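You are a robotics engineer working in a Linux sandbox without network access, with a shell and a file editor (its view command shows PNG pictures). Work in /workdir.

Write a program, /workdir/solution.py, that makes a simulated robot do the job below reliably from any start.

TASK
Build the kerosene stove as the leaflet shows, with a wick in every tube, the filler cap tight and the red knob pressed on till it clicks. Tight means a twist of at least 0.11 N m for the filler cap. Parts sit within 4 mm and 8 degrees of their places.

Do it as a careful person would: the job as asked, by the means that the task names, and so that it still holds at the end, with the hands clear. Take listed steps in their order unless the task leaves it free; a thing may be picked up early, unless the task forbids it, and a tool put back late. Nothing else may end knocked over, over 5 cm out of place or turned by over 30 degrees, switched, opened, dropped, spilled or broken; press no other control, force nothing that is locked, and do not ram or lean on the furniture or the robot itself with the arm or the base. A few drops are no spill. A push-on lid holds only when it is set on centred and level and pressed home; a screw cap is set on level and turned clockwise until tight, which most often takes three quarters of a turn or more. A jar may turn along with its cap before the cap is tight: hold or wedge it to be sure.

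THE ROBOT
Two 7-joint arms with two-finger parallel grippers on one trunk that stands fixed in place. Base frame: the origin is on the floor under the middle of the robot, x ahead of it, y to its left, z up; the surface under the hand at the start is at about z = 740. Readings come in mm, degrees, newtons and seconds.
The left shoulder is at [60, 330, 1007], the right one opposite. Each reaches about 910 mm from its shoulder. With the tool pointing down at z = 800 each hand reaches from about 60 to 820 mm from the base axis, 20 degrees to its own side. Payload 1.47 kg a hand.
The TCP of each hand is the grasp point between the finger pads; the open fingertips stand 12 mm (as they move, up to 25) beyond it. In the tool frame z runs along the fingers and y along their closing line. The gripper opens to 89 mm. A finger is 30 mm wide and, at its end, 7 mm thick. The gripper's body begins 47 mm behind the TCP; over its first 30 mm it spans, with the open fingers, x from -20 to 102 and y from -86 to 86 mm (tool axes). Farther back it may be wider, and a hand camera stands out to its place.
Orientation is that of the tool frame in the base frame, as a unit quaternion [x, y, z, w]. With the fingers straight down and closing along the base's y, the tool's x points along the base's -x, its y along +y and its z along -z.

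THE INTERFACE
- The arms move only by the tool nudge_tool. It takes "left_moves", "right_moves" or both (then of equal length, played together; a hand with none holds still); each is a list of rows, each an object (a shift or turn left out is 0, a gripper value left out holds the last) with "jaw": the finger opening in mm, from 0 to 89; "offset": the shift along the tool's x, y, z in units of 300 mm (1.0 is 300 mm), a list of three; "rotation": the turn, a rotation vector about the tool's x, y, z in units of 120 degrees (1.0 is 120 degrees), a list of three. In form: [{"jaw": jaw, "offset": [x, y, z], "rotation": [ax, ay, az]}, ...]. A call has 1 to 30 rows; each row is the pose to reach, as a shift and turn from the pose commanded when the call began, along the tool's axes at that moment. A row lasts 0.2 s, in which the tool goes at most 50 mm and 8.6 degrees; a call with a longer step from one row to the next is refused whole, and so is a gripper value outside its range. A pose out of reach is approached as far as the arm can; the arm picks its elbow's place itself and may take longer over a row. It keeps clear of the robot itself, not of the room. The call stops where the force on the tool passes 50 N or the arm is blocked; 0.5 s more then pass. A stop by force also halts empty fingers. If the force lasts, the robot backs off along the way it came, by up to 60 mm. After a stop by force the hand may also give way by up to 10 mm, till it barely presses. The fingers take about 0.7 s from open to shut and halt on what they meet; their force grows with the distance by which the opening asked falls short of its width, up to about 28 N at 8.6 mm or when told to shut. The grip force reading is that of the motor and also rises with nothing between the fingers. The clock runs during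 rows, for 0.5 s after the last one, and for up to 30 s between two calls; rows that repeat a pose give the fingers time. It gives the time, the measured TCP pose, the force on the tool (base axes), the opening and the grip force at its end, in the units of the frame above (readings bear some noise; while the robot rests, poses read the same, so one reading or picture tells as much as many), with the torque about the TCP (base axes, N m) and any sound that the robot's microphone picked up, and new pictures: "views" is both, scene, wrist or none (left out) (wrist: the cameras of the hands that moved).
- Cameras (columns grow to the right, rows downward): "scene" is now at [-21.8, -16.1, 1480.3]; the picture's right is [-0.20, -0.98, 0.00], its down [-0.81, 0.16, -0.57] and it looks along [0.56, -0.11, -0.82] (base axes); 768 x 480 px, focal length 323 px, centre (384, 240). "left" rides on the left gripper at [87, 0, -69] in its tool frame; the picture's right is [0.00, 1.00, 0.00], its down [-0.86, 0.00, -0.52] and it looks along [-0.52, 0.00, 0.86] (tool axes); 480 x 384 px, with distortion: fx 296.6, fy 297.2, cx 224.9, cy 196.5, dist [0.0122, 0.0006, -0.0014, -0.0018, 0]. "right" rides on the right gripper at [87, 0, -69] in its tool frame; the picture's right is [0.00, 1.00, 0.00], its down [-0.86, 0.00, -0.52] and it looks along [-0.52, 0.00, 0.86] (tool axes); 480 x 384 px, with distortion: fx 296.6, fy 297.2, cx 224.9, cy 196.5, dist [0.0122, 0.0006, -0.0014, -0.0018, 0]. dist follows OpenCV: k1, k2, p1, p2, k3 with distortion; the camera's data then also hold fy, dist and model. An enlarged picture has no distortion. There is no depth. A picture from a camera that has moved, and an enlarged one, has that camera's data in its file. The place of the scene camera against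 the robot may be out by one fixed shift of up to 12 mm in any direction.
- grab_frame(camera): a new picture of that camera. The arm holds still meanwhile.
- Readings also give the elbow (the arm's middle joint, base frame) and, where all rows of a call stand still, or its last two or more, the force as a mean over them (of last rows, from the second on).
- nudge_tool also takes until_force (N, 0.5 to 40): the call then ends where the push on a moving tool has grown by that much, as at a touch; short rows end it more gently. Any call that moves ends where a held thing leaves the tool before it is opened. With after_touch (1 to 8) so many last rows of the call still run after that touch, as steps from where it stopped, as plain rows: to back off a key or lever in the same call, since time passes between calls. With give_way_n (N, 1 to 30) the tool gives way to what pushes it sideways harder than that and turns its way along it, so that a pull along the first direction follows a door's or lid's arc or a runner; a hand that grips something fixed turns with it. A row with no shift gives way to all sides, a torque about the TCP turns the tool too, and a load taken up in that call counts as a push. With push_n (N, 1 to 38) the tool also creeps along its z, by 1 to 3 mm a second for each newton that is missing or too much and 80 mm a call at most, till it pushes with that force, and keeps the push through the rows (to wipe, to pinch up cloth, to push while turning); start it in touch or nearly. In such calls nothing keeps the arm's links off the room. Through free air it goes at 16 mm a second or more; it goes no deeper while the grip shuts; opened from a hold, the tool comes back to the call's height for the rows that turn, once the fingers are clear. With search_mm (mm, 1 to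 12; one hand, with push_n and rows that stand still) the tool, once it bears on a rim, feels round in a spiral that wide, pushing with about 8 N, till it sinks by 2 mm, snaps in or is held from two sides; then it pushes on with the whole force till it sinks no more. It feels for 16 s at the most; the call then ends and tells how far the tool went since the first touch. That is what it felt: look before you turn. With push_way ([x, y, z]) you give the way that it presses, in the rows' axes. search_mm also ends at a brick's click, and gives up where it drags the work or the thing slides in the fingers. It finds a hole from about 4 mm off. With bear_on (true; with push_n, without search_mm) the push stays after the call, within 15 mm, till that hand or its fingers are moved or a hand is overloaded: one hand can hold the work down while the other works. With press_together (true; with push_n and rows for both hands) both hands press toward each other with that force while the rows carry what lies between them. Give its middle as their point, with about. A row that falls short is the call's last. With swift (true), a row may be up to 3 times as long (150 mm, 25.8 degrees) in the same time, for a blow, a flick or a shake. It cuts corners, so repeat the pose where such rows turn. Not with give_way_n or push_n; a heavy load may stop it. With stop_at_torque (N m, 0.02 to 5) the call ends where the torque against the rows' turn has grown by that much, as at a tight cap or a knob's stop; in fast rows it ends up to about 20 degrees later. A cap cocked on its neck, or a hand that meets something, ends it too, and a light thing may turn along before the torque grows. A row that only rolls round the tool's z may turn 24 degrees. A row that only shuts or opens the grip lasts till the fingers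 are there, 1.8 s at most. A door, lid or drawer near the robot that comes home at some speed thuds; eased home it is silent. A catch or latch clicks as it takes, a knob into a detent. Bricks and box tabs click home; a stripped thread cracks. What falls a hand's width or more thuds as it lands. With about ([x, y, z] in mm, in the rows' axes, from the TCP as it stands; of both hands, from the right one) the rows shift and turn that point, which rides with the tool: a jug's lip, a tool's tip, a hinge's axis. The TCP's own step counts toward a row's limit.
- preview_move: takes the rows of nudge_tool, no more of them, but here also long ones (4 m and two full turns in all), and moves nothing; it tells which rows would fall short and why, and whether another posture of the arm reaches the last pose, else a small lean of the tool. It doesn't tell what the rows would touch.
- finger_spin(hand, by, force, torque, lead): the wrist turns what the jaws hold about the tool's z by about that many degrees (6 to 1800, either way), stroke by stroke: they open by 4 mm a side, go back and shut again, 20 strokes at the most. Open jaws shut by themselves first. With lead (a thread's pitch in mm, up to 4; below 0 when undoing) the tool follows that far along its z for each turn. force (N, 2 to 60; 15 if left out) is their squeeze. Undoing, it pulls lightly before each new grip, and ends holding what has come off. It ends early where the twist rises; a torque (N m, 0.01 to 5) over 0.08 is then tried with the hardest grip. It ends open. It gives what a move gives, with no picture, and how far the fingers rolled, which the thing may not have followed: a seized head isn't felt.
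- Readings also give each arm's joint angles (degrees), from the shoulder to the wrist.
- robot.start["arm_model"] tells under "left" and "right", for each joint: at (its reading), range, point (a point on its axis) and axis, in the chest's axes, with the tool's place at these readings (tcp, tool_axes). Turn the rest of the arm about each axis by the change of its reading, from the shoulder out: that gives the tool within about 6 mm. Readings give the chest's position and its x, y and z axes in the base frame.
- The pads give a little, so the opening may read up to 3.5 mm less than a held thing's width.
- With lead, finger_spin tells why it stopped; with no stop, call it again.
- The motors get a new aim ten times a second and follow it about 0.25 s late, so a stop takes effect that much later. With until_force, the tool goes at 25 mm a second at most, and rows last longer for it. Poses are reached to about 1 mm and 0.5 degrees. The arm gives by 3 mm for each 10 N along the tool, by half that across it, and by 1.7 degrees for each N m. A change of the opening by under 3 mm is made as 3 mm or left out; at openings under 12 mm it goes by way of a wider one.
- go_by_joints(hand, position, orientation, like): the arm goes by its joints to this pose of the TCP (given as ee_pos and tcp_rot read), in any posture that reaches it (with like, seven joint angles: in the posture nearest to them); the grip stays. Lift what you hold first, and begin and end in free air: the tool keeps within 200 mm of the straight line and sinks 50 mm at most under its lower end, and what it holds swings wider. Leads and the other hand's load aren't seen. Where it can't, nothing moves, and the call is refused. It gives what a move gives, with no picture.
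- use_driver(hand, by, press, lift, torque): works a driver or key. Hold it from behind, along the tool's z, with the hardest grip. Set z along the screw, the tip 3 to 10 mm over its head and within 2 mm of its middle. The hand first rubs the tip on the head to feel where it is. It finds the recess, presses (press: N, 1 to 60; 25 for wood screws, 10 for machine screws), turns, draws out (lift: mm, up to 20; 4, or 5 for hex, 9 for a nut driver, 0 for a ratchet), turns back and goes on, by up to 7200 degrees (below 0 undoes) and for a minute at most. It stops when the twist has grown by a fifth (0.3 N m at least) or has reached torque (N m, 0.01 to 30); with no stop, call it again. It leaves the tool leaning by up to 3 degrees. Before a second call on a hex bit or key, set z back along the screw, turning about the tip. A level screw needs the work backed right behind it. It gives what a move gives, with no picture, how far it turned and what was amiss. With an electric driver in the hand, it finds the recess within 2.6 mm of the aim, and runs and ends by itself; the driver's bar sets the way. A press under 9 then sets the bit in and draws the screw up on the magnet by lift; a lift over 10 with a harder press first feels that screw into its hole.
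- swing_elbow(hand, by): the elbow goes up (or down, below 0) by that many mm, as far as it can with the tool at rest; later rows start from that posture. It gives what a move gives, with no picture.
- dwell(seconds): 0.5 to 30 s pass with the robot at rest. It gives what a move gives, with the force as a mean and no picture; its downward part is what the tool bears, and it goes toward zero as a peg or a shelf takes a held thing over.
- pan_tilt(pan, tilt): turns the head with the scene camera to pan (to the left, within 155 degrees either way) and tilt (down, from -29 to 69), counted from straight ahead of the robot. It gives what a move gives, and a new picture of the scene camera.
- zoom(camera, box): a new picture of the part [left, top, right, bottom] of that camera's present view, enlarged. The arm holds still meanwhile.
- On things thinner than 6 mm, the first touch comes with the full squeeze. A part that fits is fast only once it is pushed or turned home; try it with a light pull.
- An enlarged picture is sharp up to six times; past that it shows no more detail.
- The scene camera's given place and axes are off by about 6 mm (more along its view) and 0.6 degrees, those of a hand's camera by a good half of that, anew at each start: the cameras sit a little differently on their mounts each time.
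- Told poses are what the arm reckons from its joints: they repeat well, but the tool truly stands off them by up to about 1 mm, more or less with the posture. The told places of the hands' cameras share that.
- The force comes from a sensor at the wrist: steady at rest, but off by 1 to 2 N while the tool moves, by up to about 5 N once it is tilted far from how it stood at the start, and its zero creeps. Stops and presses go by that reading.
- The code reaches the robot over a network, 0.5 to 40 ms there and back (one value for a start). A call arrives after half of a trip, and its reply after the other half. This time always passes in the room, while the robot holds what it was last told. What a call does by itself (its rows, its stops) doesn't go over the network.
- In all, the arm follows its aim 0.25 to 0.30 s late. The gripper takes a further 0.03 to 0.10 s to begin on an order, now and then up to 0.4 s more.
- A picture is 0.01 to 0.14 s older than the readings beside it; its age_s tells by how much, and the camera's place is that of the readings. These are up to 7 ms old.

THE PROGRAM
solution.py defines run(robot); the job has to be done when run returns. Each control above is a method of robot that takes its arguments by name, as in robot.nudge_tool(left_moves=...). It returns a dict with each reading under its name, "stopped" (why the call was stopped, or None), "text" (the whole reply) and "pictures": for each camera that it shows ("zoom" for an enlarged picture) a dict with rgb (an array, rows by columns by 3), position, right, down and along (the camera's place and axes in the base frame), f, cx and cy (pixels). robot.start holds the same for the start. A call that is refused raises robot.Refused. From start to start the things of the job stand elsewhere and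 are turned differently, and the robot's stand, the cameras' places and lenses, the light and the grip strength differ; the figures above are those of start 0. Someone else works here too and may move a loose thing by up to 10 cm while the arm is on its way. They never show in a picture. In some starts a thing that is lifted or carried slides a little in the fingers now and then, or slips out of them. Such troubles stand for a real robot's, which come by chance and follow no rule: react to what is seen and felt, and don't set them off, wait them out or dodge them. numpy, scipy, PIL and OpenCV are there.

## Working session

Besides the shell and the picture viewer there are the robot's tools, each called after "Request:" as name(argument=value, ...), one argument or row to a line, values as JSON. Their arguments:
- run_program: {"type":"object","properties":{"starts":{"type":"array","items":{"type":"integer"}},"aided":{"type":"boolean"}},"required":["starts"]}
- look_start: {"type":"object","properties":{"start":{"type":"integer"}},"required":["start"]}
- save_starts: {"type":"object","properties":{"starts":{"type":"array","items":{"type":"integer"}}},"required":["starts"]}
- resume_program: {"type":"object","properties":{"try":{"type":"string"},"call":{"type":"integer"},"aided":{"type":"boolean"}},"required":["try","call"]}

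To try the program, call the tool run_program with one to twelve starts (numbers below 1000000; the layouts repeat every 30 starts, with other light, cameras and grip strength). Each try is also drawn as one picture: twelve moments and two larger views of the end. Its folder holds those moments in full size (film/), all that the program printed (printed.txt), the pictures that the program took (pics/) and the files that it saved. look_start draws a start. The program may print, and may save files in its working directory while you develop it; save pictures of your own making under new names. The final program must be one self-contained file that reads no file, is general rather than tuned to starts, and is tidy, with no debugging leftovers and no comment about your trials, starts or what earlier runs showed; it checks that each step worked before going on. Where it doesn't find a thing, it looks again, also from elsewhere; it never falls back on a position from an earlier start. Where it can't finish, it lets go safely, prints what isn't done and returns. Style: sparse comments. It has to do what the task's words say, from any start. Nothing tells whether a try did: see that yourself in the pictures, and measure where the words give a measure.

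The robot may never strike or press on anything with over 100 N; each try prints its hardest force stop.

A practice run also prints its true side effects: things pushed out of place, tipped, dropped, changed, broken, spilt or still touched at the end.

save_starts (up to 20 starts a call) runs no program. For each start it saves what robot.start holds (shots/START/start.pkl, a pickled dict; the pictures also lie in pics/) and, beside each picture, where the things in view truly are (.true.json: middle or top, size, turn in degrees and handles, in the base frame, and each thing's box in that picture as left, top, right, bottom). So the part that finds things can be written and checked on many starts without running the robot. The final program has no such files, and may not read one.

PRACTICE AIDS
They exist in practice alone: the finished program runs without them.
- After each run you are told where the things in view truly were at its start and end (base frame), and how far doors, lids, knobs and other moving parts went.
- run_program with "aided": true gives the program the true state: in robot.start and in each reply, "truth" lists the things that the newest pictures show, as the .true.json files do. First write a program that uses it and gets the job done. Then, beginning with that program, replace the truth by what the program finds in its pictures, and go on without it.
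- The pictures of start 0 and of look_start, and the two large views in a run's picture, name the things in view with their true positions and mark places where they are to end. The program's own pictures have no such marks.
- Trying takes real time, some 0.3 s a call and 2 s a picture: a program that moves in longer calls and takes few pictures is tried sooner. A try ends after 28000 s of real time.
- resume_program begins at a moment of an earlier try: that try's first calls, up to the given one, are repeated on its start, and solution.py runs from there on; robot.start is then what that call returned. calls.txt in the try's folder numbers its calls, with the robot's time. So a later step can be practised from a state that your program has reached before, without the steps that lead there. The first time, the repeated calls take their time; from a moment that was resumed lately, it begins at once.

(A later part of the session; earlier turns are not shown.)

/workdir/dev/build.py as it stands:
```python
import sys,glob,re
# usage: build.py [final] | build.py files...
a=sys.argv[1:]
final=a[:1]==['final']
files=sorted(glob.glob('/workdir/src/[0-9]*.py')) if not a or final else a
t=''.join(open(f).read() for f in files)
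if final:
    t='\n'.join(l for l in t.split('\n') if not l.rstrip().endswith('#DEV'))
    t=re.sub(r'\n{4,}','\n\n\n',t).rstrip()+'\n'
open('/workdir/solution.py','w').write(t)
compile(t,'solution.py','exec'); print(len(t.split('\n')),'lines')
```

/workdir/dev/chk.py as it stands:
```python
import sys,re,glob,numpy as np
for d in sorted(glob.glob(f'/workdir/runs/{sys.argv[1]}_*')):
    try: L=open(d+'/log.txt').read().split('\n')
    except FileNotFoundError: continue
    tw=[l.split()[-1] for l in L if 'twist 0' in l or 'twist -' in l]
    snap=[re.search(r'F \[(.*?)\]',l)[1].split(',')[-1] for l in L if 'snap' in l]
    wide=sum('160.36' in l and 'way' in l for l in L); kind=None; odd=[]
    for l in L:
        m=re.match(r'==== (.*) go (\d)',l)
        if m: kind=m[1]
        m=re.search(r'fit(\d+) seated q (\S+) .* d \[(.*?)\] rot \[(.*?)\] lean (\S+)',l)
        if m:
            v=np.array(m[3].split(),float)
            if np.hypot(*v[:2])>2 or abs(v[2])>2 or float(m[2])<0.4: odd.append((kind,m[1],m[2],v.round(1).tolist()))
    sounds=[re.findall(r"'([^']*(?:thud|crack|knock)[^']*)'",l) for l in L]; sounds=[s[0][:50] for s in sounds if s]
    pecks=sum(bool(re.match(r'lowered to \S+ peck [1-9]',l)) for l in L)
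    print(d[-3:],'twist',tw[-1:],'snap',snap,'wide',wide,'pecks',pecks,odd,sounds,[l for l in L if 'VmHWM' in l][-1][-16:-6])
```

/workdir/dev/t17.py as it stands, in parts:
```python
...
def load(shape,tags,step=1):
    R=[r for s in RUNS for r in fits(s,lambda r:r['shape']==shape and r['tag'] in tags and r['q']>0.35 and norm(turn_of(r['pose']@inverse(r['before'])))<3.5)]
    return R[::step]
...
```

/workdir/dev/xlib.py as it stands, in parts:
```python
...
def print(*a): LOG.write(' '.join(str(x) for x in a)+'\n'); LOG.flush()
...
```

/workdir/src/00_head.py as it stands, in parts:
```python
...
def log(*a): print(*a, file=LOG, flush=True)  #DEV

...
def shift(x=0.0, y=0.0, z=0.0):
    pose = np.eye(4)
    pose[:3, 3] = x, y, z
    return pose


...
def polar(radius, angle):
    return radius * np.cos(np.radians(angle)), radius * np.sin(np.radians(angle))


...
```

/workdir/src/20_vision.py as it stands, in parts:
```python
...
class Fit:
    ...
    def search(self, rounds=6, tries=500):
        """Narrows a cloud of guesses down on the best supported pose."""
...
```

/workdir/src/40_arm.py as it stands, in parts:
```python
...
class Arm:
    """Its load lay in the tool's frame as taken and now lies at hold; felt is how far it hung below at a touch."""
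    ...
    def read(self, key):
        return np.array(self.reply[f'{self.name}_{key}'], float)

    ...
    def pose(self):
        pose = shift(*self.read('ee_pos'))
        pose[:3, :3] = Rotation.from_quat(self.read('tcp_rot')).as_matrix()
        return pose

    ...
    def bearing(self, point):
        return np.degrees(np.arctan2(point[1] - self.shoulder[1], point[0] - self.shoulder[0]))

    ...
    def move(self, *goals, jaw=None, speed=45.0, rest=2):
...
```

Request:
run_program(
  starts=[200,201,202,203,204,205,206,207,208,209],
)

```text
start 200: the program ran to its end; ended at 972 s after 605 calls; force stops 0; side effects: none; picture: runs/038_start200/film.png
truly, at the start (base frame, mm): stove tank middle [410.0, 67.0, 790.0], turned -90.0 degrees; wick middle [255.0, 468.0, 776.0], turned -97.0 degrees; wick middle [251.0, 428.0, 776.0], turned -97.0 degrees; wick middle [246.0, 388.0, 776.0], turned -97.0 degrees; wick middle [242.0, 348.0, 776.0], turned -97.0 degrees; wick middle [237.0, 309.0, 776.0], turned -97.0 degrees; wick middle [297.0, 463.0, 776.0], turned -97.0 degrees; wick middle [293.0, 423.0, 776.0], turned -97.0 degrees; wick middle [288.0, 383.0, 776.0], turned -97.0 degrees; wick middle [283.0, 344.0, 776.0], turned -97.0 degrees; wick middle [279.0, 304.0, 776.0], turned -97.0 degrees; inner sleeve middle [577.0, 1.0, 782.0], turned 166.0 degrees; outer sleeve middle [256.0, -289.0, 799.0], turned -177.0 degrees; heat shield middle [499.0, -357.0, 805.0], turned -128.0 degrees; flame spreader middle [413.0, -140.0, 762.0], turned -90.0 degrees; stove leg middle [250.0, -130.0, 818.0], turned -90.0 degrees
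truly, at the end (base frame, mm): stove tank middle [410.0, 67.0, 790.0], turned -90.0 degrees; wick middle [424.0, 110.0, 838.0], turned -132.0 degrees; wick middle [375.0, 41.0, 838.0], turned -167.0 degrees; wick middle [396.0, 25.0, 838.0], turned -162.0 degrees; wick middle [424.0, 25.0, 838.0], turned -127.0 degrees; wick middle [446.0, 93.0, 838.0], turned -32.0 degrees; wick middle [455.0, 67.0, 838.0], turned -122.0 degrees; inner sleeve middle [411.0, 68.0, 853.0], turned -180.0 degrees; outer sleeve middle [411.0, 67.0, 853.0], turned -12.0 degrees; heat shield middle [411.0, 67.0, 852.0], turned -54.0 degrees; flame spreader middle [412.0, 68.0, 901.0], turned -70.0 degrees; stove leg middle [362.0, -15.0, 864.0], turned -94.0 degrees; stove leg middle [363.0, 150.0, 864.0], turned -70.0 degrees; stove leg middle [505.0, 67.0, 864.0], turned -80.0 degrees; pot ring middle [411.0, 67.0, 933.0], turned -90.0 degrees; filler cap middle [457.0, -14.0, 810.0], turned 148.0 degrees
The stove is built.

start 201: the program ran to its end; ended at 1032 s after 628 calls; force stops 0; side effects: none; picture: runs/038_start201/film.png
truly, at the start (base frame, mm): stove tank middle [468.0, -29.0, 790.0], turned -90.0 degrees; wick middle [308.0, 362.0, 776.0], turned -91.0 degrees; wick middle [307.0, 322.0, 776.0], turned -91.0 degrees; wick middle [306.0, 282.0, 776.0], turned -91.0 degrees; wick middle [305.0, 242.0, 776.0], turned -91.0 degrees; wick middle [304.0, 202.0, 776.0], turned -91.0 degrees; wick middle [350.0, 361.0, 776.0], turned -91.0 degrees; wick middle [349.0, 321.0, 776.0], turned -91.0 degrees; wick middle [348.0, 281.0, 776.0], turned -91.0 degrees; wick middle [347.0, 241.0, 776.0], turned -91.0 degrees; wick middle [346.0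, 201.0, 776.0], turned -91.0 degrees; inner sleeve middle [559.0, -262.0, 791.0], turned -90.0 degrees; outer sleeve middle [294.0, -386.0, 799.0], turned 27.0 degrees; heat shield middle [531.0, -423.0, 806.0], turned 75.0 degrees; flame spreader middle [466.0, -253.0, 762.0], turned 32.0 degrees; stove leg middle [295.0, -225.0, 818.0], turned -89.0 degrees
truly, at the end (base frame, mm): stove tank middle [468.0, -29.0, 790.0], turned -90.0 degrees; wick middle [481.0, 13.0, 838.0], turned -107.0 degrees; wick middle [432.0, -55.0, 838.0], turned -142.0 degrees; wick middle [454.0, -70.0, 838.0], turned -136.0 degrees; wick middle [481.0, -71.0, 838.0], turned -122.0 degrees; wick middle [504.0, -55.0, 838.0], turned -122.0 degrees; wick middle [513.0, -29.0, 838.0], turned -107.0 degrees; inner sleeve middle [467.0, -29.0, 853.0], turned -60.0 degrees; outer sleeve middle [468.0, -28.0, 853.0], turned 77.0 degrees; heat shield middle [467.0, -29.0, 852.0], turned 124.0 degrees; flame spreader middle [467.0, -29.0, 901.0], turned 56.0 degrees; stove leg middle [419.0, -111.0, 864.0], turned -85.0 degrees; stove leg middle [421.0, 53.0, 864.0], turned -55.0 degrees; stove leg middle [563.0, -29.0, 864.0], turned -80.0 degrees; pot ring middle [468.0, -29.0, 933.0], turned -90.0 degrees; filler cap middle [514.0, -111.0, 810.0], turned 107.0 degrees
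The stove is built.

start 202: the program ran to its end; ended at 200 s after 117 calls; force stops 0; side effects: stove knob is still touched; picture: runs/038_start202/film.png
truly, at the start (base frame, mm): stove tank middle [526.0, 48.0, 790.0], turned -83.0 degrees; wick middle [418.0, 454.0, 776.0], turned -90.0 degrees; wick middle [418.0, 414.0, 776.0], turned -90.0 degrees; wick middle [418.0, 374.0, 776.0], turned -90.0 degrees; wick middle [418.0, 334.0, 776.0], turned -90.0 degrees; wick middle [418.0, 294.0, 776.0], turned -90.0 degrees; wick middle [460.0, 454.0, 776.0], turned -90.0 degrees; wick middle [460.0, 414.0, 776.0], turned -90.0 degrees; wick middle [460.0, 374.0, 776.0], turned -90.0 degrees; wick middle [460.0, 334.0, 776.0], turned -90.0 degrees; wick middle [460.0, 294.0, 776.0], turned -90.0 degrees; inner sleeve middle [735.0, -29.0, 782.0], turned -130.0 degrees; outer sleeve middle [433.0, -386.0, 798.0], turned -3.0 degrees; heat shield middle [654.0, -351.0, 805.0], turned -163.0 degrees; flame spreader middle [563.0, -140.0, 762.0], turned -90.0 degrees; stove leg middle [400.0, -130.0, 818.0], turned -90.0 degrees
truly, at the end (base frame, mm): stove tank middle [526.0, 48.0, 790.0], turned -83.0 degrees; wick middle [418.0, 454.0, 776.0], turned -90.0 degrees; wick middle [418.0, 414.0, 776.0], turned -90.0 degrees; wick middle [418.0, 374.0, 776.0], turned -90.0 degrees; wick middle [418.0, 334.0, 776.0], turned -90.0 degrees; wick middle [418.0, 294.0, 776.0], turned -90.0 degrees; wick middle [460.0, 454.0, 776.0], turned -90.0 degrees; wick middle [460.0, 414.0, 776.0], turned -90.0 degrees; wick middle [460.0, 374.0, 776.0], turned -90.0 degrees; wick middle [460.0, 334.0, 776.0], turned -90.0 degrees; wick middle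 [460.0, 294.0, 776.0], turned -90.0 degrees; inner sleeve middle [735.0, -29.0, 782.0], turned -130.0 degrees; outer sleeve middle [433.0, -386.0, 798.0], turned -3.0 degrees; heat shield middle [654.0, -351.0, 805.0], turned -163.0 degrees; flame spreader middle [563.0, -140.0, 762.0], turned -90.0 degrees; stove leg middle [400.0, -130.0, 818.0], turned -90.0 degrees
Trying again: it found no way there; nothing moved.
Trying again: it found no way there; nothing moved.
Trying again: it found no way there; nothing moved.
Trying again: it found no way there; nothing moved.
Trying again: it found no way there; nothing moved.
Trying again: it found no way there; nothing moved.
Trying again: it found no way there; nothing moved.
Trying again: it found no way there; nothing moved.
Trying again: it found no way there; nothing moved.
Stopping: it failed again and again.
Not done: 1 x red knob, 1 x filler cap, 10 x wick, 1 x inner sleeve, 1 x flame spreader, 1 x outer sleeve, 1 x heat shield, 3 x leg, 1 x pot ring.

start 203: the program ran to its end; ended at 1010 s after 626 calls; force stops 0; side effects: none; picture: runs/038_start203/film.png
truly, at the start (base frame, mm): stove tank middle [505.0, 125.0, 790.0], turned -90.0 degrees; wick middle [295.0, 425.0, 776.0], turned -90.0 degrees; wick middle [295.0, 385.0, 776.0], turned -90.0 degrees; wick middle [295.0, 345.0, 776.0], turned -90.0 degrees; wick middle [337.0, 505.0, 776.0], turned -90.0 degrees; wick middle [337.0, 465.0, 776.0], turned -90.0 degrees; wick middle [337.0, 425.0, 776.0], turned -90.0 degrees; wick middle [337.0, 385.0, 776.0], turned -90.0 degrees; wick middle [337.0, 345.0, 776.0], turned -90.0 degrees; inner sleeve middle [692.0, -36.0, 782.0], turned -11.0 degrees; outer sleeve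 middle [286.0, -266.0, 799.0], turned -27.0 degrees; heat shield middle [554.0, -312.0, 804.0], turned -150.0 degrees; flame spreader middle [456.0, -95.0, 762.0], turned -90.0 degrees; stove leg middle [293.0, -84.0, 818.0], turned -90.0 degrees; stove leg middle [338.0, -84.0, 818.0], turned -90.0 degrees; stove leg middle [383.0, -84.0, 818.0], turned -90.0 degrees
truly, at the end (base frame, mm): stove tank middle [506.0, 124.0, 790.0], turned -90.0 degrees; wick middle [542.0, 98.0, 838.0], turned -70.0 degrees; wick middle [470.0, 150.0, 838.0], turned -144.0 degrees; wick middle [492.0, 166.0, 838.0], turned -135.0 degrees; wick middle [519.0, 167.0, 838.0], turned -130.0 degrees; wick middle [542.0, 150.0, 838.0], turned -119.0 degrees; wick middle [550.0, 124.0, 838.0], turned -115.0 degrees; inner sleeve middle [506.0, 124.0, 853.0], turned 10.0 degrees; outer sleeve middle [507.0, 125.0, 853.0], turned 60.0 degrees; heat shield middle [507.0, 124.0, 852.0], turned -111.0 degrees; flame spreader middle [506.0, 124.0, 901.0], turned -75.0 degrees; stove leg middle [458.0, 207.0, 864.0], turned -50.0 degrees; stove leg middle [459.0, 42.0, 864.0], turned -70.0 degrees; stove leg middle [601.0, 125.0, 864.0], turned -60.0 degrees; pot ring middle [507.0, 125.0, 933.0], turned 150.0 degrees; filler cap middle [553.0, 43.0, 810.0], turned -144.0 degrees
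The stove is built.

start 204: the program ran to its end; ended at 1093 s after 687 calls; force stops 0; side effects: none; picture: runs/038_start204/film.png
truly, at the start (base frame, mm): stove tank middle [486.0, -95.0, 790.0], turned -100.0 degrees; wick middle [368.0, 314.0, 776.0], turned -94.0 degrees; wick middle [365.0, 274.0, 776.0], turned -94.0 degrees; wick middle [362.0, 234.0, 776.0], turned -94.0 degrees; wick middle [359.0, 194.0, 776.0], turned -94.0 degrees; wick middle [356.0, 154.0, 776.0], turned -94.0 degrees; wick middle [409.0, 310.0, 776.0], turned -94.0 degrees; wick middle [406.0, 271.0, 776.0], turned -94.0 degrees; wick middle [403.0, 231.0, 776.0], turned -94.0 degrees; wick middle [400.0, 191.0, 776.0], turned -94.0 degrees; wick middle [397.0, 151.0, 776.0], turned -94.0 degrees; inner sleeve middle [720.0, -200.0, 782.0], turned -157.0 degrees; outer sleeve middle [357.0, -523.0, 796.0], turned -123.0 degrees; heat shield middle [671.0, -461.0, 804.0], turned -44.0 degrees; flame spreader middle [513.0, -290.0, 762.0], turned -90.0 degrees; stove leg middle [350.0, -280.0, 818.0], turned -90.0 degrees
truly, at the end (base frame, mm): stove tank middle [486.0, -95.0, 790.0], turned -100.0 degrees; wick middle [443.0, -87.0, 838.0], turned -143.0 degrees; wick middle [455.0, -64.0, 838.0], turned -130.0 degrees; wick middle [480.0, -52.0, 838.0], turned -119.0 degrees; wick middle [507.0, -57.0, 838.0], turned -114.0 degrees; wick middle [526.0, -76.0, 838.0], turned -101.0 degrees; wick middle [447.0, -115.0, 838.0], turned -137.0 degrees; wick middle [465.0, -135.0, 838.0], turned -133.0 degrees; wick middle [492.0, -139.0, 838.0], turned -124.0 degrees; wick middle [516.0, -127.0, 838.0], turned -120.0 degrees; wick middle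 [529.0, -103.0, 838.0], turned -111.0 degrees; inner sleeve middle [487.0, -95.0, 853.0], turned -137.0 degrees; outer sleeve middle [486.0, -96.0, 853.0], turned -65.0 degrees; heat shield middle [486.0, -94.0, 852.0], turned -13.0 degrees; flame spreader middle [488.0, -95.0, 901.0], turned -65.0 degrees; stove leg middle [425.0, -168.0, 864.0], turned -80.0 degrees
Trying again: the wick slipped out of the fingers.
The stove is built.

start 205: the program ran to its end; ended at 969 s after 611 calls; force stops 0; side effects: none; picture: runs/038_start205/film.png
truly, at the start (base frame, mm): stove tank middle [484.0, 18.0, 790.0], turned -7.0 degrees; wick middle [295.0, 405.0, 776.0], turned -90.0 degrees; wick middle [295.0, 365.0, 776.0], turned -90.0 degrees; wick middle [295.0, 325.0, 776.0], turned -90.0 degrees; wick middle [295.0, 285.0, 776.0], turned -90.0 degrees; wick middle [295.0, 245.0, 776.0], turned -90.0 degrees; wick middle [337.0, 405.0, 776.0], turned -90.0 degrees; wick middle [337.0, 365.0, 776.0], turned -90.0 degrees; wick middle [337.0, 325.0, 776.0], turned -90.0 degrees; wick middle [337.0, 285.0, 776.0], turned -90.0 degrees; wick middle [337.0, 245.0, 776.0], turned -90.0 degrees; inner sleeve middle [598.0, -162.0, 789.0], turned -114.0 degrees; outer sleeve middle [311.0, -351.0, 799.0], turned 123.0 degrees; heat shield middle [550.0, -395.0, 805.0], turned -60.0 degrees; flame spreader middle [463.0, -190.0, 762.0], turned -90.0 degrees; stove leg middle [300.0, -180.0, 818.0], turned -90.0 degrees
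truly, at the end (base frame, mm): stove tank middle [484.0, 19.0, 790.0], turned -6.0 degrees; wick middle [505.0, -20.0, 838.0], turned -157.0 degrees; wick middle [489.0, 63.0, 838.0], turned -121.0 degrees; inner sleeve middle [484.0, 19.0, 853.0], turned -91.0 degrees; outer sleeve middle [484.0, 19.0, 853.0], turned -147.0 degrees; heat shield middle [483.0, 19.0, 852.0], turned -12.0 degrees; flame spreader middle [485.0, 19.0, 901.0], turned -72.0 degrees; stove leg middle [397.0, -18.0, 864.0], turned -76.0 degrees; stove leg middle [495.0, 113.0, 864.0], turned -66.0 degrees; stove leg middle [561.0, -37.0, 864.0], turned -87.0 degrees; pot ring middle [483.0, 20.0, 933.0], turned -126.0 degrees; wick knob middle [473.0, -74.0, 817.0], turned 34.0 degrees; wick board middle [435.0, 305.0, 753.0], turned -90.0 degrees; burner board middle [435.0, -285.0, 759.0], turned -90.0 degrees
The stove is built.

start 206: the program ran to its end; ended at 996 s after 631 calls; force stops 0; side effects: none; picture: runs/038_start206/film.png
truly, at the start (base frame, mm): stove tank middle [427.0, -27.0, 790.0], turned -89.0 degrees; wick middle [315.0, 355.0, 776.0], turned -91.0 degrees; wick middle [314.0, 315.0, 776.0], turned -91.0 degrees; wick middle [314.0, 275.0, 776.0], turned -91.0 degrees; wick middle [313.0, 235.0, 776.0], turned -91.0 degrees; wick middle [313.0, 195.0, 776.0], turned -91.0 degrees; wick middle [357.0, 355.0, 776.0], turned -91.0 degrees; wick middle [356.0, 315.0, 776.0], turned -91.0 degrees; wick middle [356.0, 275.0, 776.0], turned -91.0 degrees; wick middle [355.0, 235.0, 776.0], turned -91.0 degrees; wick middle [355.0, 195.0, 776.0], turned -91.0 degrees; inner sleeve middle [579.0, -253.0, 791.0], turned -177.0 degrees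; outer sleeve middle [290.0, -487.0, 796.0], turned 119.0 degrees; heat shield middle [540.0, -502.0, 804.0], turned 44.0 degrees; flame spreader middle [463.0, -263.0, 762.0], turned 113.0 degrees; stove leg middle [303.0, -237.0, 818.0], turned -90.0 degrees
truly, at the end (base frame, mm): stove tank middle [428.0, -27.0, 790.0], turned -89.0 degrees; wick middle [442.0, -69.0, 838.0], turned -115.0 degrees; wick middle [391.0, -2.0, 838.0], turned -140.0 degrees; wick middle [413.0, 14.0, 838.0], turned -130.0 degrees; wick middle [440.0, 15.0, 838.0], turned -120.0 degrees; wick middle [463.0, -1.0, 838.0], turned -110.0 degrees; wick middle [472.0, -27.0, 838.0], turned -105.0 degrees; inner sleeve middle [428.0, -27.0, 853.0], turned -145.0 degrees; outer sleeve middle [427.0, -28.0, 853.0], turned -158.0 degrees; heat shield middle [429.0, -27.0, 852.0], turned 107.0 degrees; flame spreader middle [428.0, -27.0, 901.0], turned 144.0 degrees; stove leg middle [379.0, 54.0, 864.0], turned -58.0 degrees; stove leg middle [382.0, -111.0, 864.0], turned -79.0 degrees; stove leg middle [523.0, -26.0, 864.0], turned -70.0 degrees; pot ring middle [429.0, -28.0, 933.0], turned -89.0 degrees; filler cap middle [476.0, -108.0, 810.0], turned -145.0 degrees
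The stove is built.

start 207: the program ran to its end; ended at 989 s after 608 calls; force stops 0; side effects: none; picture: runs/038_start207/film.png
truly, at the start (base frame, mm): stove tank middle [535.0, 65.0, 790.0], turned -97.0 degrees; wick middle [345.0, 455.0, 776.0], turned -90.0 degrees; wick middle [345.0, 415.0, 776.0], turned -90.0 degrees; wick middle [345.0, 375.0, 776.0], turned -90.0 degrees; wick middle [345.0, 335.0, 776.0], turned -90.0 degrees; wick middle [345.0, 295.0, 776.0], turned -90.0 degrees; wick middle [387.0, 455.0, 776.0], turned -90.0 degrees; wick middle [387.0, 415.0, 776.0], turned -90.0 degrees; wick middle [387.0, 375.0, 776.0], turned -90.0 degrees; wick middle [387.0, 335.0, 776.0], turned -90.0 degrees; wick middle [387.0, 295.0, 776.0], turned -90.0 degrees; inner sleeve middle [727.0, -82.0, 782.0], turned -161.0 degrees; outer sleeve middle [354.0, -348.0, 798.0], turned 99.0 degrees; heat shield middle [616.0, -343.0, 803.0], turned -36.0 degrees; flame spreader middle [505.0, -156.0, 762.0], turned -179.0 degrees; stove leg middle [330.0, -121.0, 818.0], turned -88.0 degrees
truly, at the end (base frame, mm): stove tank middle [535.0, 65.0, 790.0], turned -97.0 degrees; wick middle [492.0, 70.0, 838.0], turned -147.0 degrees; wick middle [502.0, 95.0, 838.0], turned -137.0 degrees; wick middle [526.0, 108.0, 838.0], turned -126.0 degrees; wick middle [553.0, 105.0, 838.0], turned -116.0 degrees; wick middle [574.0, 87.0, 838.0], turned -107.0 degrees; wick middle [496.0, 44.0, 838.0], turned -146.0 degrees; wick middle [517.0, 25.0, 838.0], turned -136.0 degrees; wick middle [543.0, 22.0, 838.0], turned -127.0 degrees; wick middle [567.0, 35.0, 838.0], turned -130.0 degrees; wick middle [579.0, 60.0, 838.0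], turned -111.0 degrees; inner sleeve middle [536.0, 64.0, 853.0], turned -142.0 degrees; outer sleeve middle [534.0, 65.0, 853.0], turned 142.0 degrees; heat shield middle [535.0, 65.0, 852.0], turned 1.0 degrees; flame spreader middle [536.0, 64.0, 901.0], turned -161.0 degrees; stove leg middle [479.0, -11.0, 864.0], turned -95.0 degrees
The stove is built.

start 208: the program ran to its end; ended at 1021 s after 631 calls; force stops 0; side effects: none; picture: runs/038_start208/film.png
truly, at the start (base frame, mm): stove tank middle [519.0, -40.0, 790.0], turned -89.0 degrees; wick middle [357.0, 345.0, 776.0], turned -88.0 degrees; wick middle [359.0, 305.0, 776.0], turned -88.0 degrees; wick middle [360.0, 265.0, 776.0], turned -88.0 degrees; wick middle [362.0, 225.0, 776.0], turned -88.0 degrees; wick middle [364.0, 185.0, 776.0], turned -88.0 degrees; wick middle [399.0, 347.0, 776.0], turned -88.0 degrees; wick middle [401.0, 307.0, 776.0], turned -88.0 degrees; wick middle [402.0, 267.0, 776.0], turned -88.0 degrees; wick middle [404.0, 227.0, 776.0], turned -88.0 degrees; wick middle [406.0, 187.0, 776.0], turned -88.0 degrees; inner sleeve middle [343.0, -57.0, 782.0], turned 65.0 degrees; outer sleeve middle [364.0, -335.0, 799.0], turned 12.0 degrees; heat shield middle [485.0, -501.0, 804.0], turned 93.0 degrees; flame spreader middle [493.0, -240.0, 762.0], turned -88.0 degrees; stove leg middle [329.0, -236.0, 818.0], turned -88.0 degrees
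truly, at the end (base frame, mm): stove tank middle [520.0, -41.0, 790.0], turned -89.0 degrees; wick middle [476.0, -42.0, 838.0], turned -127.0 degrees; wick middle [484.0, -66.0, 838.0], turned -127.0 degrees; wick middle [506.0, -83.0, 838.0], turned -116.0 degrees; wick middle [534.0, -82.0, 838.0], turned -112.0 degrees; wick middle [556.0, -66.0, 838.0], turned -102.0 degrees; wick middle [483.0, -15.0, 838.0], turned -132.0 degrees; wick middle [505.0, 1.0, 838.0], turned -122.0 degrees; wick middle [532.0, 1.0, 838.0], turned -116.0 degrees; wick middle [555.0, -14.0, 838.0], turned -117.0 degrees; wick middle [564.0, -40.0, 838.0], turned -102.0 degrees; inner sleeve middle [520.0, -40.0, 853.0], turned 51.0 degrees; outer sleeve middle [520.0, -40.0, 853.0], turned 52.0 degrees; heat shield middle [519.0, -40.0, 852.0], turned 144.0 degrees; flame spreader middle [520.0, -39.0, 901.0], turned -67.0 degrees; stove leg middle [471.0, 41.0, 864.0], turned -66.0 degrees
The stove is built.

start 209: the program ran to its end; ended at 1168 s after 768 calls; force stops 0; side effects: none; picture: runs/038_start209/film.png
truly, at the start (base frame, mm): stove tank middle [515.0, -40.0, 790.0], turned -90.0 degrees; wick middle [345.0, 355.0, 776.0], turned -90.0 degrees; wick middle [345.0, 315.0, 776.0], turned -90.0 degrees; wick middle [345.0, 275.0, 776.0], turned -90.0 degrees; wick middle [345.0, 235.0, 776.0], turned -90.0 degrees; wick middle [345.0, 195.0, 776.0], turned -90.0 degrees; wick middle [387.0, 355.0, 776.0], turned -90.0 degrees; wick middle [387.0, 315.0, 776.0], turned -90.0 degrees; wick middle [387.0, 275.0, 776.0], turned -90.0 degrees; wick middle [387.0, 235.0, 776.0], turned -90.0 degrees; wick middle [387.0, 195.0, 776.0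], turned -90.0 degrees; inner sleeve middle [708.0, -163.0, 782.0], turned 126.0 degrees; outer sleeve middle [344.0, -443.0, 797.0], turned -90.0 degrees; heat shield middle [649.0, -417.0, 804.0], turned 145.0 degrees; flame spreader middle [513.0, -240.0, 762.0], turned -90.0 degrees; stove leg middle [350.0, -230.0, 818.0], turned -90.0 degrees
truly, at the end (base frame, mm): stove tank middle [517.0, -40.0, 790.0], turned -89.0 degrees; wick middle [481.0, -66.0, 838.0], turned -131.0 degrees; wick middle [504.0, -83.0, 838.0], turned -120.0 degrees; wick middle [530.0, -82.0, 838.0], turned -112.0 degrees; wick middle [553.0, -66.0, 838.0], turned -104.0 degrees; wick middle [503.0, 1.0, 838.0], turned -123.0 degrees; wick middle [530.0, 2.0, 838.0], turned -119.0 degrees; wick middle [552.0, -14.0, 838.0], turned -109.0 degrees; wick middle [561.0, -40.0, 838.0], turned -105.0 degrees; inner sleeve middle [516.0, -40.0, 853.0], turned 137.0 degrees; outer sleeve middle [517.0, -41.0, 853.0], turned -31.0 degrees; heat shield middle [516.0, -40.0, 852.0], turned -178.0 degrees; flame spreader middle [515.0, -40.0, 901.0], turned -70.0 degrees; stove leg middle [468.0, 41.0, 864.0], turned -69.0 degrees; stove leg middle [470.0, -123.0, 864.0], turned -84.0 degrees; stove leg middle [612.0, -39.0, 864.0], turned -79.0 degrees
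Trying again: the pot ring slipped out of the fingers.
Trying again: the pot ring slipped out of the fingers.
Trying again: the pot ring is not where it was.
The stove is built.
```

```bash
cd /workdir; python3 dev/chk.py 038
```

```text
200 twist ['0.191'] snap [' 19.9'] wide 1 pecks 0 [] [] t  287848 
201 twist ['0.198'] snap [' 20.2'] wide 0 pecks 5 [('wick', '47', '0.65', [0.4, -0.0, 2.4])] [] t  278688 
202 twist [] snap [] wide 1 pecks 0 [] [] t  275708 
203 twist ['0.301'] snap [' 17.8'] wide 0 pecks 1 [('leg', '136', '0.78', [2.0, -0.7, 0.3])] [] t  273604 
204 twist ['0.290'] snap [' 20.1'] wide 0 pecks 3 [] ['heard: thud'] t  338256 
205 twist ['0.212'] snap [' 19.2'] wide 0 pecks 0 [('wick', '33', '0.58', [0.1, 0.2, 2.1])] [] t  281052 
206 twist ['0.185'] snap [' 17.4'] wide 0 pecks 0 [] [] t  279948 
207 twist ['0.229'] snap [' 18.8'] wide 0 pecks 0 [] [] t  282704 
208 twist ['0.211'] snap [' 18.3'] wide 0 pecks 0 [('wick', '26', '0.61', [1.0, 0.4, 4.0])] [] t  279376 
209 twist ['0.186'] snap [' 19.2'] wide 0 pecks 1 [] ['heard: thud'] t  393992 
```

```bash
cd /workdir && L=runs/038_start202/log.txt; n=$(grep -n "==== red knob go 0" $L | cut -d: -f1); tail -n +$n $L | cut -c1-330 | head -48
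```

```text
==== red knob go 0 t 148 cpu 34
plan red knob cost 85.6 left slant 46 44 wind 76 55 open 43 level 25 stopover True cpu 44
  way right at 1150 2 2 to [ 160.36 -583.83 1150.  ]
   preview every row is in reach
    play12 t 165.4 r [159.5, -583.7, 1150.9] y30 l0 F [-0.1, 0.0, 0.1] Tz 0.01 w 88.8 q [-56, -36, -7, 118, -4, 98, 87] b82 e [-0.9  0.1  0.9] 
  way left at 1150 2 2 to [594.2  175.78 812.87]
   preview every row is in reach
   preview every row is in reach
  way left at 1150 2 2 to [594.2  175.78 812.87]
   preview every row is in reach
    play23 t 170.8 l [529.6, 220.3, 1149.9] y105 l36 F [0.0, 0.4, 0.8] Tz 0.03 w 43.2 q [91, -42, -65, 106, -12, 69, -49] b52 e [-0.4 -0.6 -0.1] 
    play19 t 175.1 l [593.6, 176.4, 812.8] y60 l46 F [0.0, 0.1, 0.1] Tz 0.01 w 43.2 q [134, -78, -104, 84, -29, 76, -95] b51 e [-0.6  0.6 -0.1] 
    elbow 124 t 176.8 l [593.7, 176.2, 813.1] y60 l46 F [-0.3, 0.2, -0.1] Tz 0.05 w 43.2 q [165, -46, -159, 85, 26, 75, -129] b51 e [-0.5  0.4  0.2] 
  fit1 refit q 0.77 [('l', 139, 0.81), ('s', 49, 0.64)] at [584.37 159.36 762.96] d [-0.73 -0.69  0.04] rot [-0. -0.  0.] lean 180.0 sd [0.44 0.42 0.17 0.1  0.1 ]
    play3 t 178.4 l [592.4, 175.7, 812.2] y60 l46 F [0.0, 0.2, 0.1] Tz 0.02 w 43.2 q [161, -47, -154, 86, 22, 73, -127] b50 e [-1.1  0.6 -0.7] 
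    play11 t 181.2 l [592.4, 175.4, 770.7] y60 l46 F [0.1, 0.1, 0.2] Tz 0.01 w 43.2 q [152, -56, -140, 86, 8, 67, -121] b49 e [-1.1  0.3  0.1] 
    play3 t 182.8 l [592.4, 175.4, 770.7] y60 l46 F [0.1, 0.1, 0.3] Tz 0.01 w 26.0 q [152, -56, -140, 86, 8, 67, -121] b49 e [-1.1  0.3  0.1] 
    play5 t 184.3 l [593.1, 175.3, 815.7] y60 l46 F [0.4, 0.3, 0.0] Tz -0.01 w 26.0 q [151, -52, -138, 86, 10, 71, -119] b51 e [-0.4  0.2  0.1] 
  way left at 1150 2 2 to [ 330.  370. 1150.]
   preview every row is in reach
    play30 t 191.0 l [463.2, 270.3, 1150.3] y157 l24 F [-0.3, 0.6, 0.5] Tz -0.01 w 26.0 q [120, 45, -141, 119, 44, 82, -48] b64 e [-0.4  0.3  0.3] 
    play18 t 195.2 l [329.7, 370.1, 1150.6] y-90 l0 F [0.0, 0.3, -0.1] Tz -0.01 w 26.0 q [87, 60, -144, 114, 33, 116, 33] b82 e [-0.3  0.1  0.6] 
    elbow 85 t 196.9 l [330.3, 370.7, 1150.0] y-90 l0 F [-0.2, 0.3, -0.1] Tz 0.01 w 26.0 q [151, 37, -167, 118, 7, 98, 71] b82 e [0.3 0.7 0. ] 
TROUBLE it found no way there; nothing moved Traceback (most recent call last):
  File "solution.py", line 1993, in persist
    return step()
  File "solution.py", line 2070, in mount
    self.part = part = placed[0] if placed else self.place(kind, self.free_seats(kind)[0])
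                                                ~~~~~~~~~~^^^^^^^^^^^^^^^^^^^^^^^^^^^^^^^^
  File "solution.py", line 2079, in place
    arm = held[0] if held else self.fetch(kind, self.bench.tank.pose @ seat)
                               ~~~~~~~~~~^^^^^^^^^^^^^^^^^^^^^^^^^^^^^^^^^^^
  File "solution.py", line 2112, in fetch
    self.set_down(arm, plan.put)
    ~~~~~~~~~~~~~^^^^^^^^^^^^^^^
  File "solution.py", line 2163, in set_down
    self.bench.travel(arm, shift(z=45) @ tool)
    ~~~~~~~~~~~~~~~~~^^^^^^^^^^^^^^^^^^^^^^^^^
  File "solution.py", line 1415, in travel
    self.ready(arm, goal)
    ~~~~~~~~~~^^^^^^^^^^^
  File "solution.py", line 1455, in ready
    self.park(arm)
    ~~~~~~~~~^^^^^
  File "solution.py", line 1447, in park
    arm.untwist()
    ~~~~~~~~~~~^^
  File "solution.py", line 1260, in untwist
```

```bash
cd /workdir && tail -22 runs/038_start202/calls.txt | head -12; cat > dev/p_twist.py <<'E'


def run(robot):
    arm = Arm(robot, 'left')
    print([(j['range']) for j in robot.start['arm_model']['left']['joints']] if 'arm_model' in robot.start else '')
    def jump(pose):
        try:
            arm.reply = robot.go_by_joints(hand='left', position=pose[:3, 3].tolist(), like=arm.HOME_JOINTS, orientation=Rotation.from_matrix(pose[:3, :3]).as_quat().tolist())
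            arm.aim = arm.pose
            print('ok', arm.pose[:3, 3], arm.read('joint angles'), arm.reply['time']); return True
        except robot.Refused as e:
            print('refused', e)
    print(arm.read('joint angles'))
    out = shift(*polar(195, arm.bearing(arm.home[:3, 3]))) @ arm.home
    jump(arm.home)
    if not jump(out):
        arm.move(out); print(arm.read('joint angles'))
        jump(out)
    jump(arm.home)
E
python3 - <<'E'
import pickle,glob
f=glob.glob('/workdir/shots/*/start.pkl')[0]
m=pickle.load(open(f,'rb'))['arm_model']['left']
print(type(m), m.keys() if hasattr(m,'keys') else '')
print([j['range'] for j in m['joints']] if 'joints' in m else str(m)[:600])
E
python3 dev/build.py src/*.py dev/p_twist.py
```

```text
85 148.2 s nudge_tool
86 148.3 s zoom
87 162.4 s preview_move
88 165.4 s nudge_tool
89 165.5 s preview_move
90 165.5 s preview_move
91 165.6 s preview_move
92 170.8 s nudge_tool
93 175.1 s nudge_tool
94 176.8 s swing_elbow
95 176.8 s zoom
96 176.8 s zoom
<class 'dict'> dict_keys(['at', 'range', 'point', 'axis', 'slides', 'tcp', 'tool_axes'])
{'at': [37.57, -21.85, -15.63, 122.74, -5.8, 78.46, -155.74], 'range': [[-175.0, 175.0], [-116.0, 118.0], [-175.0, 175.0], [-3.0, 181.0], [-175.0, 175.0], [-95.0, 178.0], [-175.0, 175.0]], 'point': [[60.0, 330.0, 0.0], [60.0, 330.0, 0.0], [-26.4, 396.5, 272.0], [19.4, 379.1, 290.8], [342.8, 242.5, 297.6], [342.8, 242.5, 297.6], [412.1, 211.3, 200.6]], 'axis': [[0.0, 0.0, -1.0], [0.6097, 0.7926, 0.0], [0.2949, -0.2269, -0.9282], [0.3889, 0.9158, -0.1003], [-0.8936, 0.4015, 0.2006], [0.4095, 0.9123, -0.0013], [0.0011, 0.001, 1.0]], 'slides': [False, False, False, False, False, False, False], 'tc
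2412 lines
```

```bash
cd /workdir && sed -i "/arm_model/d" dev/p_twist.py && python3 dev/build.py src/*.py dev/p_twist.py; tail -10 runs/038_start202/calls.txt
```

```text
2411 lines
97 178.4 s nudge_tool
98 181.2 s nudge_tool
99 182.8 s nudge_tool
100 184.3 s nudge_tool
101 184.4 s preview_move
102 191.0 s nudge_tool
103 195.2 s nudge_tool
104 196.9 s swing_elbow
105 197.2 s preview_move
106 200.2 s nudge_tool
```

Request:
resume_program(
  try="038_start202",
  call=104,
)

```text
start 202: the program ran to its end; ended at 203 s after 5 calls; force stops 0; side effects: stove knob is still touched; picture: runs/039_start202/film.png
truly, at the start (base frame, mm): stove tank middle [526.0, 48.0, 790.0], turned -83.0 degrees; wick middle [418.0, 454.0, 776.0], turned -90.0 degrees; wick middle [418.0, 414.0, 776.0], turned -90.0 degrees; wick middle [418.0, 374.0, 776.0], turned -90.0 degrees; wick middle [418.0, 334.0, 776.0], turned -90.0 degrees; wick middle [418.0, 294.0, 776.0], turned -90.0 degrees; wick middle [460.0, 454.0, 776.0], turned -90.0 degrees; wick middle [460.0, 414.0, 776.0], turned -90.0 degrees; wick middle [460.0, 374.0, 776.0], turned -90.0 degrees; wick middle [460.0, 334.0, 776.0], turned -90.0 degrees; wick middle [460.0, 294.0, 776.0], turned -90.0 degrees; inner sleeve middle [735.0, -29.0, 782.0], turned -130.0 degrees; outer sleeve middle [433.0, -386.0, 798.0], turned -3.0 degrees; heat shield middle [654.0, -351.0, 805.0], turned -163.0 degrees; flame spreader middle [563.0, -140.0, 762.0], turned -90.0 degrees; stove leg middle [400.0, -130.0, 818.0], turned -90.0 degrees
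truly, at the end (base frame, mm): stove tank middle [526.0, 48.0, 790.0], turned -83.0 degrees; wick middle [418.0, 454.0, 776.0], turned -90.0 degrees; wick middle [418.0, 414.0, 776.0], turned -90.0 degrees; wick middle [418.0, 374.0, 776.0], turned -90.0 degrees; wick middle [418.0, 334.0, 776.0], turned -90.0 degrees; wick middle [418.0, 294.0, 776.0], turned -90.0 degrees; wick middle [460.0, 454.0, 776.0], turned -90.0 degrees; wick middle [460.0, 414.0, 776.0], turned -90.0 degrees; wick middle [460.0, 374.0, 776.0], turned -90.0 degrees; wick middle [460.0, 334.0, 776.0], turned -90.0 degrees; wick middle [460.0, 294.0, 776.0], turned -90.0 degrees; inner sleeve middle [735.0, -29.0, 782.0], turned -130.0 degrees; outer sleeve middle [433.0, -386.0, 798.0], turned -3.0 degrees; heat shield middle [654.0, -351.0, 805.0], turned -163.0 degrees; flame spreader middle [563.0, -140.0, 762.0], turned -90.0 degrees; stove leg middle [400.0, -130.0, 818.0], turned -90.0 degrees
[ 151.    37.5 -167.9  118.4    7.3   98.6   71.6]
refused it found no way there; nothing moved
refused it found no way there; nothing moved
[ 134.2   -0.5 -142.3   86.2   -0.3   93.5   81.7]
ok [ 522.6  397.9 1150.1] [ 133.9   -0.5 -142.    86.3   -0.3   93.4   81.7] 202.8
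refused it found no way there; nothing moved
```

```bash
cd /workdir && cat > dev/t61.py <<'E'
import glob,re,collections,numpy as np
big=[];n=0;mir=collections.Counter()
for d in sorted(glob.glob('/workdir/runs/02[6-9]_*')+glob.glob('/workdir/runs/03[0-8]_*')):
    last={}
    try: f=open(d+'/log.txt')
    except FileNotFoundError: continue
    for l in f:
        m=re.search(r'^\s+(\S+).* t (\S+) ([lr]) \[(.*?)\].* q \[(.*?)\]',l[:300])
        if not m: continue
        q=[int(x) for x in m[5].split(',')]
        if abs(q[2])>110: mir[d[-12:]]+=1
        if m[1]=='untwist' and float(m[2])>30:
            n+=1
            if abs(last[m[3]][1][2])>60: big.append((d[-12:],m[2],m[3],last[m[3]],q))
        last[m[3]]=(m[4],q)
print(n,len(big)); 
for b in big: print(*b)
print(dict(mir))
E
python3 dev/t61.py | cut -c1-600 | tail -40
```

```text
212 17
026_start172 206.5 l ('575.7, 180.1, 1170.4', [155, -43, -127, 43, 14, 114, -92]) [-9, -36, 0, 118, 0, 97, 80]
028_start145 364.8 l ('330.6, 369.9, 1150.3', [-142, 42, 154, 117, -17, 102, 104]) [-10, -36, 0, 118, 0, 97, 80]
028_start147 890.7 r ('330.2, -369.0, 1149.7', [-168, 37, 168, 118, -6, 98, 91]) [-9, -36, 0, 118, 0, 97, 80]
028_start159 2856.4 l ('329.6, 371.2, 1149.3', [150, 38, -167, 118, 7, 98, 71]) [-9, -36, 0, 118, 0, 97, 81]
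028_start159 3237.4 l ('330.3, 369.9, 1149.8', [149, 38, -167, 118, 8, 98, 70]) [-9, -36, 0, 118, 0, 97, 81]
030_start164 474.9 r ('330.3, -370.0, 1150.4', [-173, 37, 170, 118, -5, 98, 89]) [-9, -36, 0, 118, 0, 97, 80]
031_start165 243.6 r ('330.7, -369.5, 1149.9', [-171, 37, 170, 118, -6, 98, 89]) [-9, -36, 0, 118, 0, 97, 81]
032_start165 240.1 r ('331.0, -369.6, 1150.9', [-166, 37, 167, 118, -7, 98, 91]) [-9, -36, 0, 118, 0, 97, 81]
033_start170 263.3 r ('329.6, -369.6, 1149.8', [-168, 37, 168, 118, -7, 98, 91]) [-9, -36, 1, 118, 0, 97, 81]
034_start165 603.4 l ('329.9, 369.9, 1150.0', [150, 37, -167, 118, 7, 98, 71]) [-9, -36, 1, 118, 0, 97, 80]
034_start165 2820.4 r ('236.5, 399.4, 1075.5', [58, 57, 69, 40, -74, 84, -83]) [-9, -36, 0, 118, 0, 97, 81]
034_start170 267.4 r ('329.6, -369.6, 1150.2', [-166, 38, 167, 118, -7, 98, 91]) [-9, -36, 0, 118, 0, 97, 80]
034_start188 673.4 l ('330.2, 370.3, 1149.8', [-167, 37, 167, 118, -7, 98, 91]) [-9, -36, 0, 118, 0, 97, 81]
036_start170 270.1 r ('329.9, -369.0, 1150.8', [-170, 37, 169, 118, -6, 98, 90]) [-10, -36, 1, 118, 0, 97, 80]
037_start191 815.5 l ('330.2, 370.2, 1150.3', [152, 37, -168, 118, 6, 98, 72]) [-9, -36, 0, 118, 0, 97, 80]
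037_start194 478.6 r ('330.5, -369.6, 1150.2', [-166, 38, 167, 118, -8, 98, 92]) [-9, -36, 0, 118, 0, 97, 81]
038_start209 1022.8 l ('330.2, 370.1, 1149.7', [150, 37, -167, 118, 7, 98, 71]) [-9, -36, 0, 118, 0, 97, 81]
{'026_start172': 7, '028_start145': 16, '028_start147': 16, '028_start159': 4, '029_start174': 2, '030_start164': 18, '031_start165': 16, '032_start165': 15, '033_start170': 15, '034_start165': 4, '034_start170': 17, '034_start188': 9, '036_start170': 15, '037_start191': 2, '037_start194': 16, '038_start202': 8, '038_start209': 2}
```

```bash
cd /workdir && cat > dev/p_twist.py <<'E'


def run(robot):
    arm, right = Arm(robot, 'left'), Arm(robot, 'right')
    def jump(pose, like=None):
        try:
            arm.reply = robot.go_by_joints(hand='left', position=pose[:3, 3].tolist(), like=like or arm.HOME_JOINTS, orientation=Rotation.from_matrix(pose[:3, :3]).as_quat().tolist())
            arm.aim = arm.pose
            print('ok', arm.pose[:3, 3], arm.read('joint angles'), arm.reply['time']); return abs(arm.read('joint angles')[2]) < 50
        except robot.Refused as e:
            print('refused', e)
    print(arm.read('joint angles'))
    right.move(right.home)
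    if jump(arm.home): return
    for name, pose in (('up', shift(z=120) @ arm.home), ('up2', shift(-40, 0, 220) @ arm.home), ('wide', arm.wide), ('outup', shift(120, 0, 130) @ arm.home)):
        print(name)
        if jump(pose): break
    jump(arm.home)
E
python3 dev/build.py src/*.py dev/p_twist.py
```

```text
2411 lines
```

Request:
resume_program(
  try="038_start202",
  call=104,
)

```text
start 202: the program ran to its end; ended at 200 s after 7 calls; force stops 0; side effects: stove knob is still touched; picture: runs/040_start202/film.png
truly, at the start (base frame, mm): stove tank middle [526.0, 48.0, 790.0], turned -83.0 degrees; wick middle [418.0, 454.0, 776.0], turned -90.0 degrees; wick middle [418.0, 414.0, 776.0], turned -90.0 degrees; wick middle [418.0, 374.0, 776.0], turned -90.0 degrees; wick middle [418.0, 334.0, 776.0], turned -90.0 degrees; wick middle [418.0, 294.0, 776.0], turned -90.0 degrees; wick middle [460.0, 454.0, 776.0], turned -90.0 degrees; wick middle [460.0, 414.0, 776.0], turned -90.0 degrees; wick middle [460.0, 374.0, 776.0], turned -90.0 degrees; wick middle [460.0, 334.0, 776.0], turned -90.0 degrees; wick middle [460.0, 294.0, 776.0], turned -90.0 degrees; inner sleeve middle [735.0, -29.0, 782.0], turned -130.0 degrees; outer sleeve middle [433.0, -386.0, 798.0], turned -3.0 degrees; heat shield middle [654.0, -351.0, 805.0], turned -163.0 degrees; flame spreader middle [563.0, -140.0, 762.0], turned -90.0 degrees; stove leg middle [400.0, -130.0, 818.0], turned -90.0 degrees
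truly, at the end (base frame, mm): stove tank middle [526.0, 48.0, 790.0], turned -83.0 degrees; wick middle [418.0, 454.0, 776.0], turned -90.0 degrees; wick middle [418.0, 414.0, 776.0], turned -90.0 degrees; wick middle [418.0, 374.0, 776.0], turned -90.0 degrees; wick middle [418.0, 334.0, 776.0], turned -90.0 degrees; wick middle [418.0, 294.0, 776.0], turned -90.0 degrees; wick middle [460.0, 454.0, 776.0], turned -90.0 degrees; wick middle [460.0, 414.0, 776.0], turned -90.0 degrees; wick middle [460.0, 374.0, 776.0], turned -90.0 degrees; wick middle [460.0, 334.0, 776.0], turned -90.0 degrees; wick middle [460.0, 294.0, 776.0], turned -90.0 degrees; inner sleeve middle [735.0, -29.0, 782.0], turned -130.0 degrees; outer sleeve middle [433.0, -386.0, 798.0], turned -3.0 degrees; heat shield middle [654.0, -351.0, 805.0], turned -163.0 degrees; flame spreader middle [563.0, -140.0, 762.0], turned -90.0 degrees; stove leg middle [400.0, -130.0, 818.0], turned -90.0 degrees
[ 151.    37.5 -167.9  118.4    7.3   98.6   71.6]
refused it found no way there; nothing moved
up
refused it found no way there; nothing moved
up2
refused it found no way there; nothing moved
wide
refused it found no way there; nothing moved
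outup
refused it found no way there; nothing moved
refused it found no way there; nothing moved
```

```bash
cd /workdir && for p in "026_start172 206.5" "028_start145 364.8" "028_start159 2856.4" "028_start159 3237.4" "030_start164 474.9" "034_start165 603.4" "034_start188 673.4" "037_start191 815.5" "038_start209 1022.8"; do set -- $p; grep -B1 "untwist t $2" runs/$1/log.txt | cut -c1-150; done
```

```text
    play25 t 201.3 l [575.7, 180.1, 1170.4] y59 l48 F [0.4, -0.4, -1.2] Tz -0.11 w 25.9 q [155, -43, -127, 43, 14, 114, -92] b37 e [1.2 0.6 0.4] 
    untwist t 206.5 l [329.7, 370.1, 1150.0] y-90 l0 F [-0.1, -0.1, -0.2] Tz 0.01 w 25.9 q [-9, -36, 0, 118, 0, 97, 80] b82 e [0. 0. 0.] 
    play3 t 360.8 l [330.6, 369.9, 1150.3] y-90 l0 F [0.3, -0.5, 0.2] Tz 0.0 w 16.6 q [-142, 42, 154, 117, -17, 102, 104] b82 e [ 0.6 -0.1  0.3] 
    untwist t 364.8 l [329.4, 370.3, 1149.9] y-90 l0 F [0.4, -0.1, 0.1] Tz 0.01 w 16.6 q [-10, -36, 0, 118, 0, 97, 80] b82 e [0. 0. 0.] 
    elbow 24 t 2851.7 l [329.6, 371.2, 1149.3] y-90 l0 F [-1.3, 1.2, -0.4] Tz -0.07 w 20.4 q [150, 38, -167, 118, 7, 98, 71] b82 e [-0.4  1.2 -0.7] 
    untwist t 2856.4 l [330.0, 369.9, 1150.8] y-90 l0 F [-1.6, 1.0, -0.2] Tz -0.08 w 20.4 q [-9, -36, 0, 118, 0, 97, 81] b82 e [0. 0. 0.] 
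    elbow 24 t 3232.6 l [330.3, 369.9, 1149.8] y-90 l0 F [-1.0, 1.6, -0.8] Tz -0.05 w 20.4 q [149, 38, -167, 118, 8, 98, 70] b82 e [ 0.3 -0.1 -0.2] 
    untwist t 3237.4 l [330.1, 370.2, 1149.6] y-90 l0 F [-0.8, 1.3, -0.8] Tz -0.06 w 20.4 q [-9, -36, 0, 118, 0, 97, 81] b82 e [0. 0. 0.] 
    elbow 60 t 470.0 r [330.3, -370.0, 1150.4] y90 l0 F [1.0, 0.3, -0.1] Tz 0.0 w 16.8 q [-173, 37, 170, 118, -5, 98, 89] b82 e [0.3 0.  0.4] 
    untwist t 474.9 r [329.8, -369.7, 1149.7] y90 l0 F [0.9, 0.1, -0.3] Tz -0.01 w 16.8 q [-9, -36, 0, 118, 0, 97, 80] b82 e [0. 0. 0.] 
    elbow 203 t 598.5 l [329.9, 369.9, 1150.0] y-90 l0 F [-0.3, 0.4, -0.1] Tz 0.01 w 67.5 q [150, 37, -167, 118, 7, 98, 71] b82 e [-0.1 -0.1  0. ] 
    untwist t 603.4 l [329.8, 369.6, 1150.2] y-90 l0 F [-0.1, -0.4, 0.3] Tz 0.03 w 67.5 q [-9, -36, 1, 118, 0, 97, 80] b82 e [0. 0. 0.] 
    elbow 23 t 669.1 l [330.2, 370.3, 1149.8] y-90 l0 F [0.6, -0.1, 0.2] Tz 0.01 w 29.7 q [-167, 37, 167, 118, -7, 98, 91] b82 e [ 0.2  0.3 -0.2] 
    untwist t 673.4 l [329.6, 370.1, 1149.7] y-90 l0 F [1.1, 0.0, 0.8] Tz 0.01 w 29.7 q [-9, -36, 0, 118, 0, 97, 81] b82 e [0. 0. 0.] 
    elbow 47 t 810.6 l [330.2, 370.2, 1150.3] y-90 l0 F [0.0, 0.4, -0.5] Tz 0.0 w 70.0 q [152, 37, -168, 118, 6, 98, 72] b82 e [0.2 0.2 0.3] 
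    untwist t 815.5 l [329.7, 369.9, 1150.1] y-90 l0 F [0.5, -0.1, -0.5] Tz 0.01 w 70.0 q [-9, -36, 0, 118, 0, 97, 80] b82 e [0. 0. 0.] 
    elbow 33 t 1017.8 l [330.2, 370.1, 1149.7] y-90 l0 F [0.1, -0.1, 0.0] Tz 0.01 w 30.0 q [150, 37, -167, 118, 7, 98, 71] b82 e [ 0.2  0.1 -0.3] 
    untwist t 1022.8 l [330.0, 369.9, 1149.7] y-90 l0 F [0.2, -0.1, 0.4] Tz 0.01 w 30.0 q [-9, -36, 0, 118, 0, 97, 81] b82 e [0. 0. 0.] 
```

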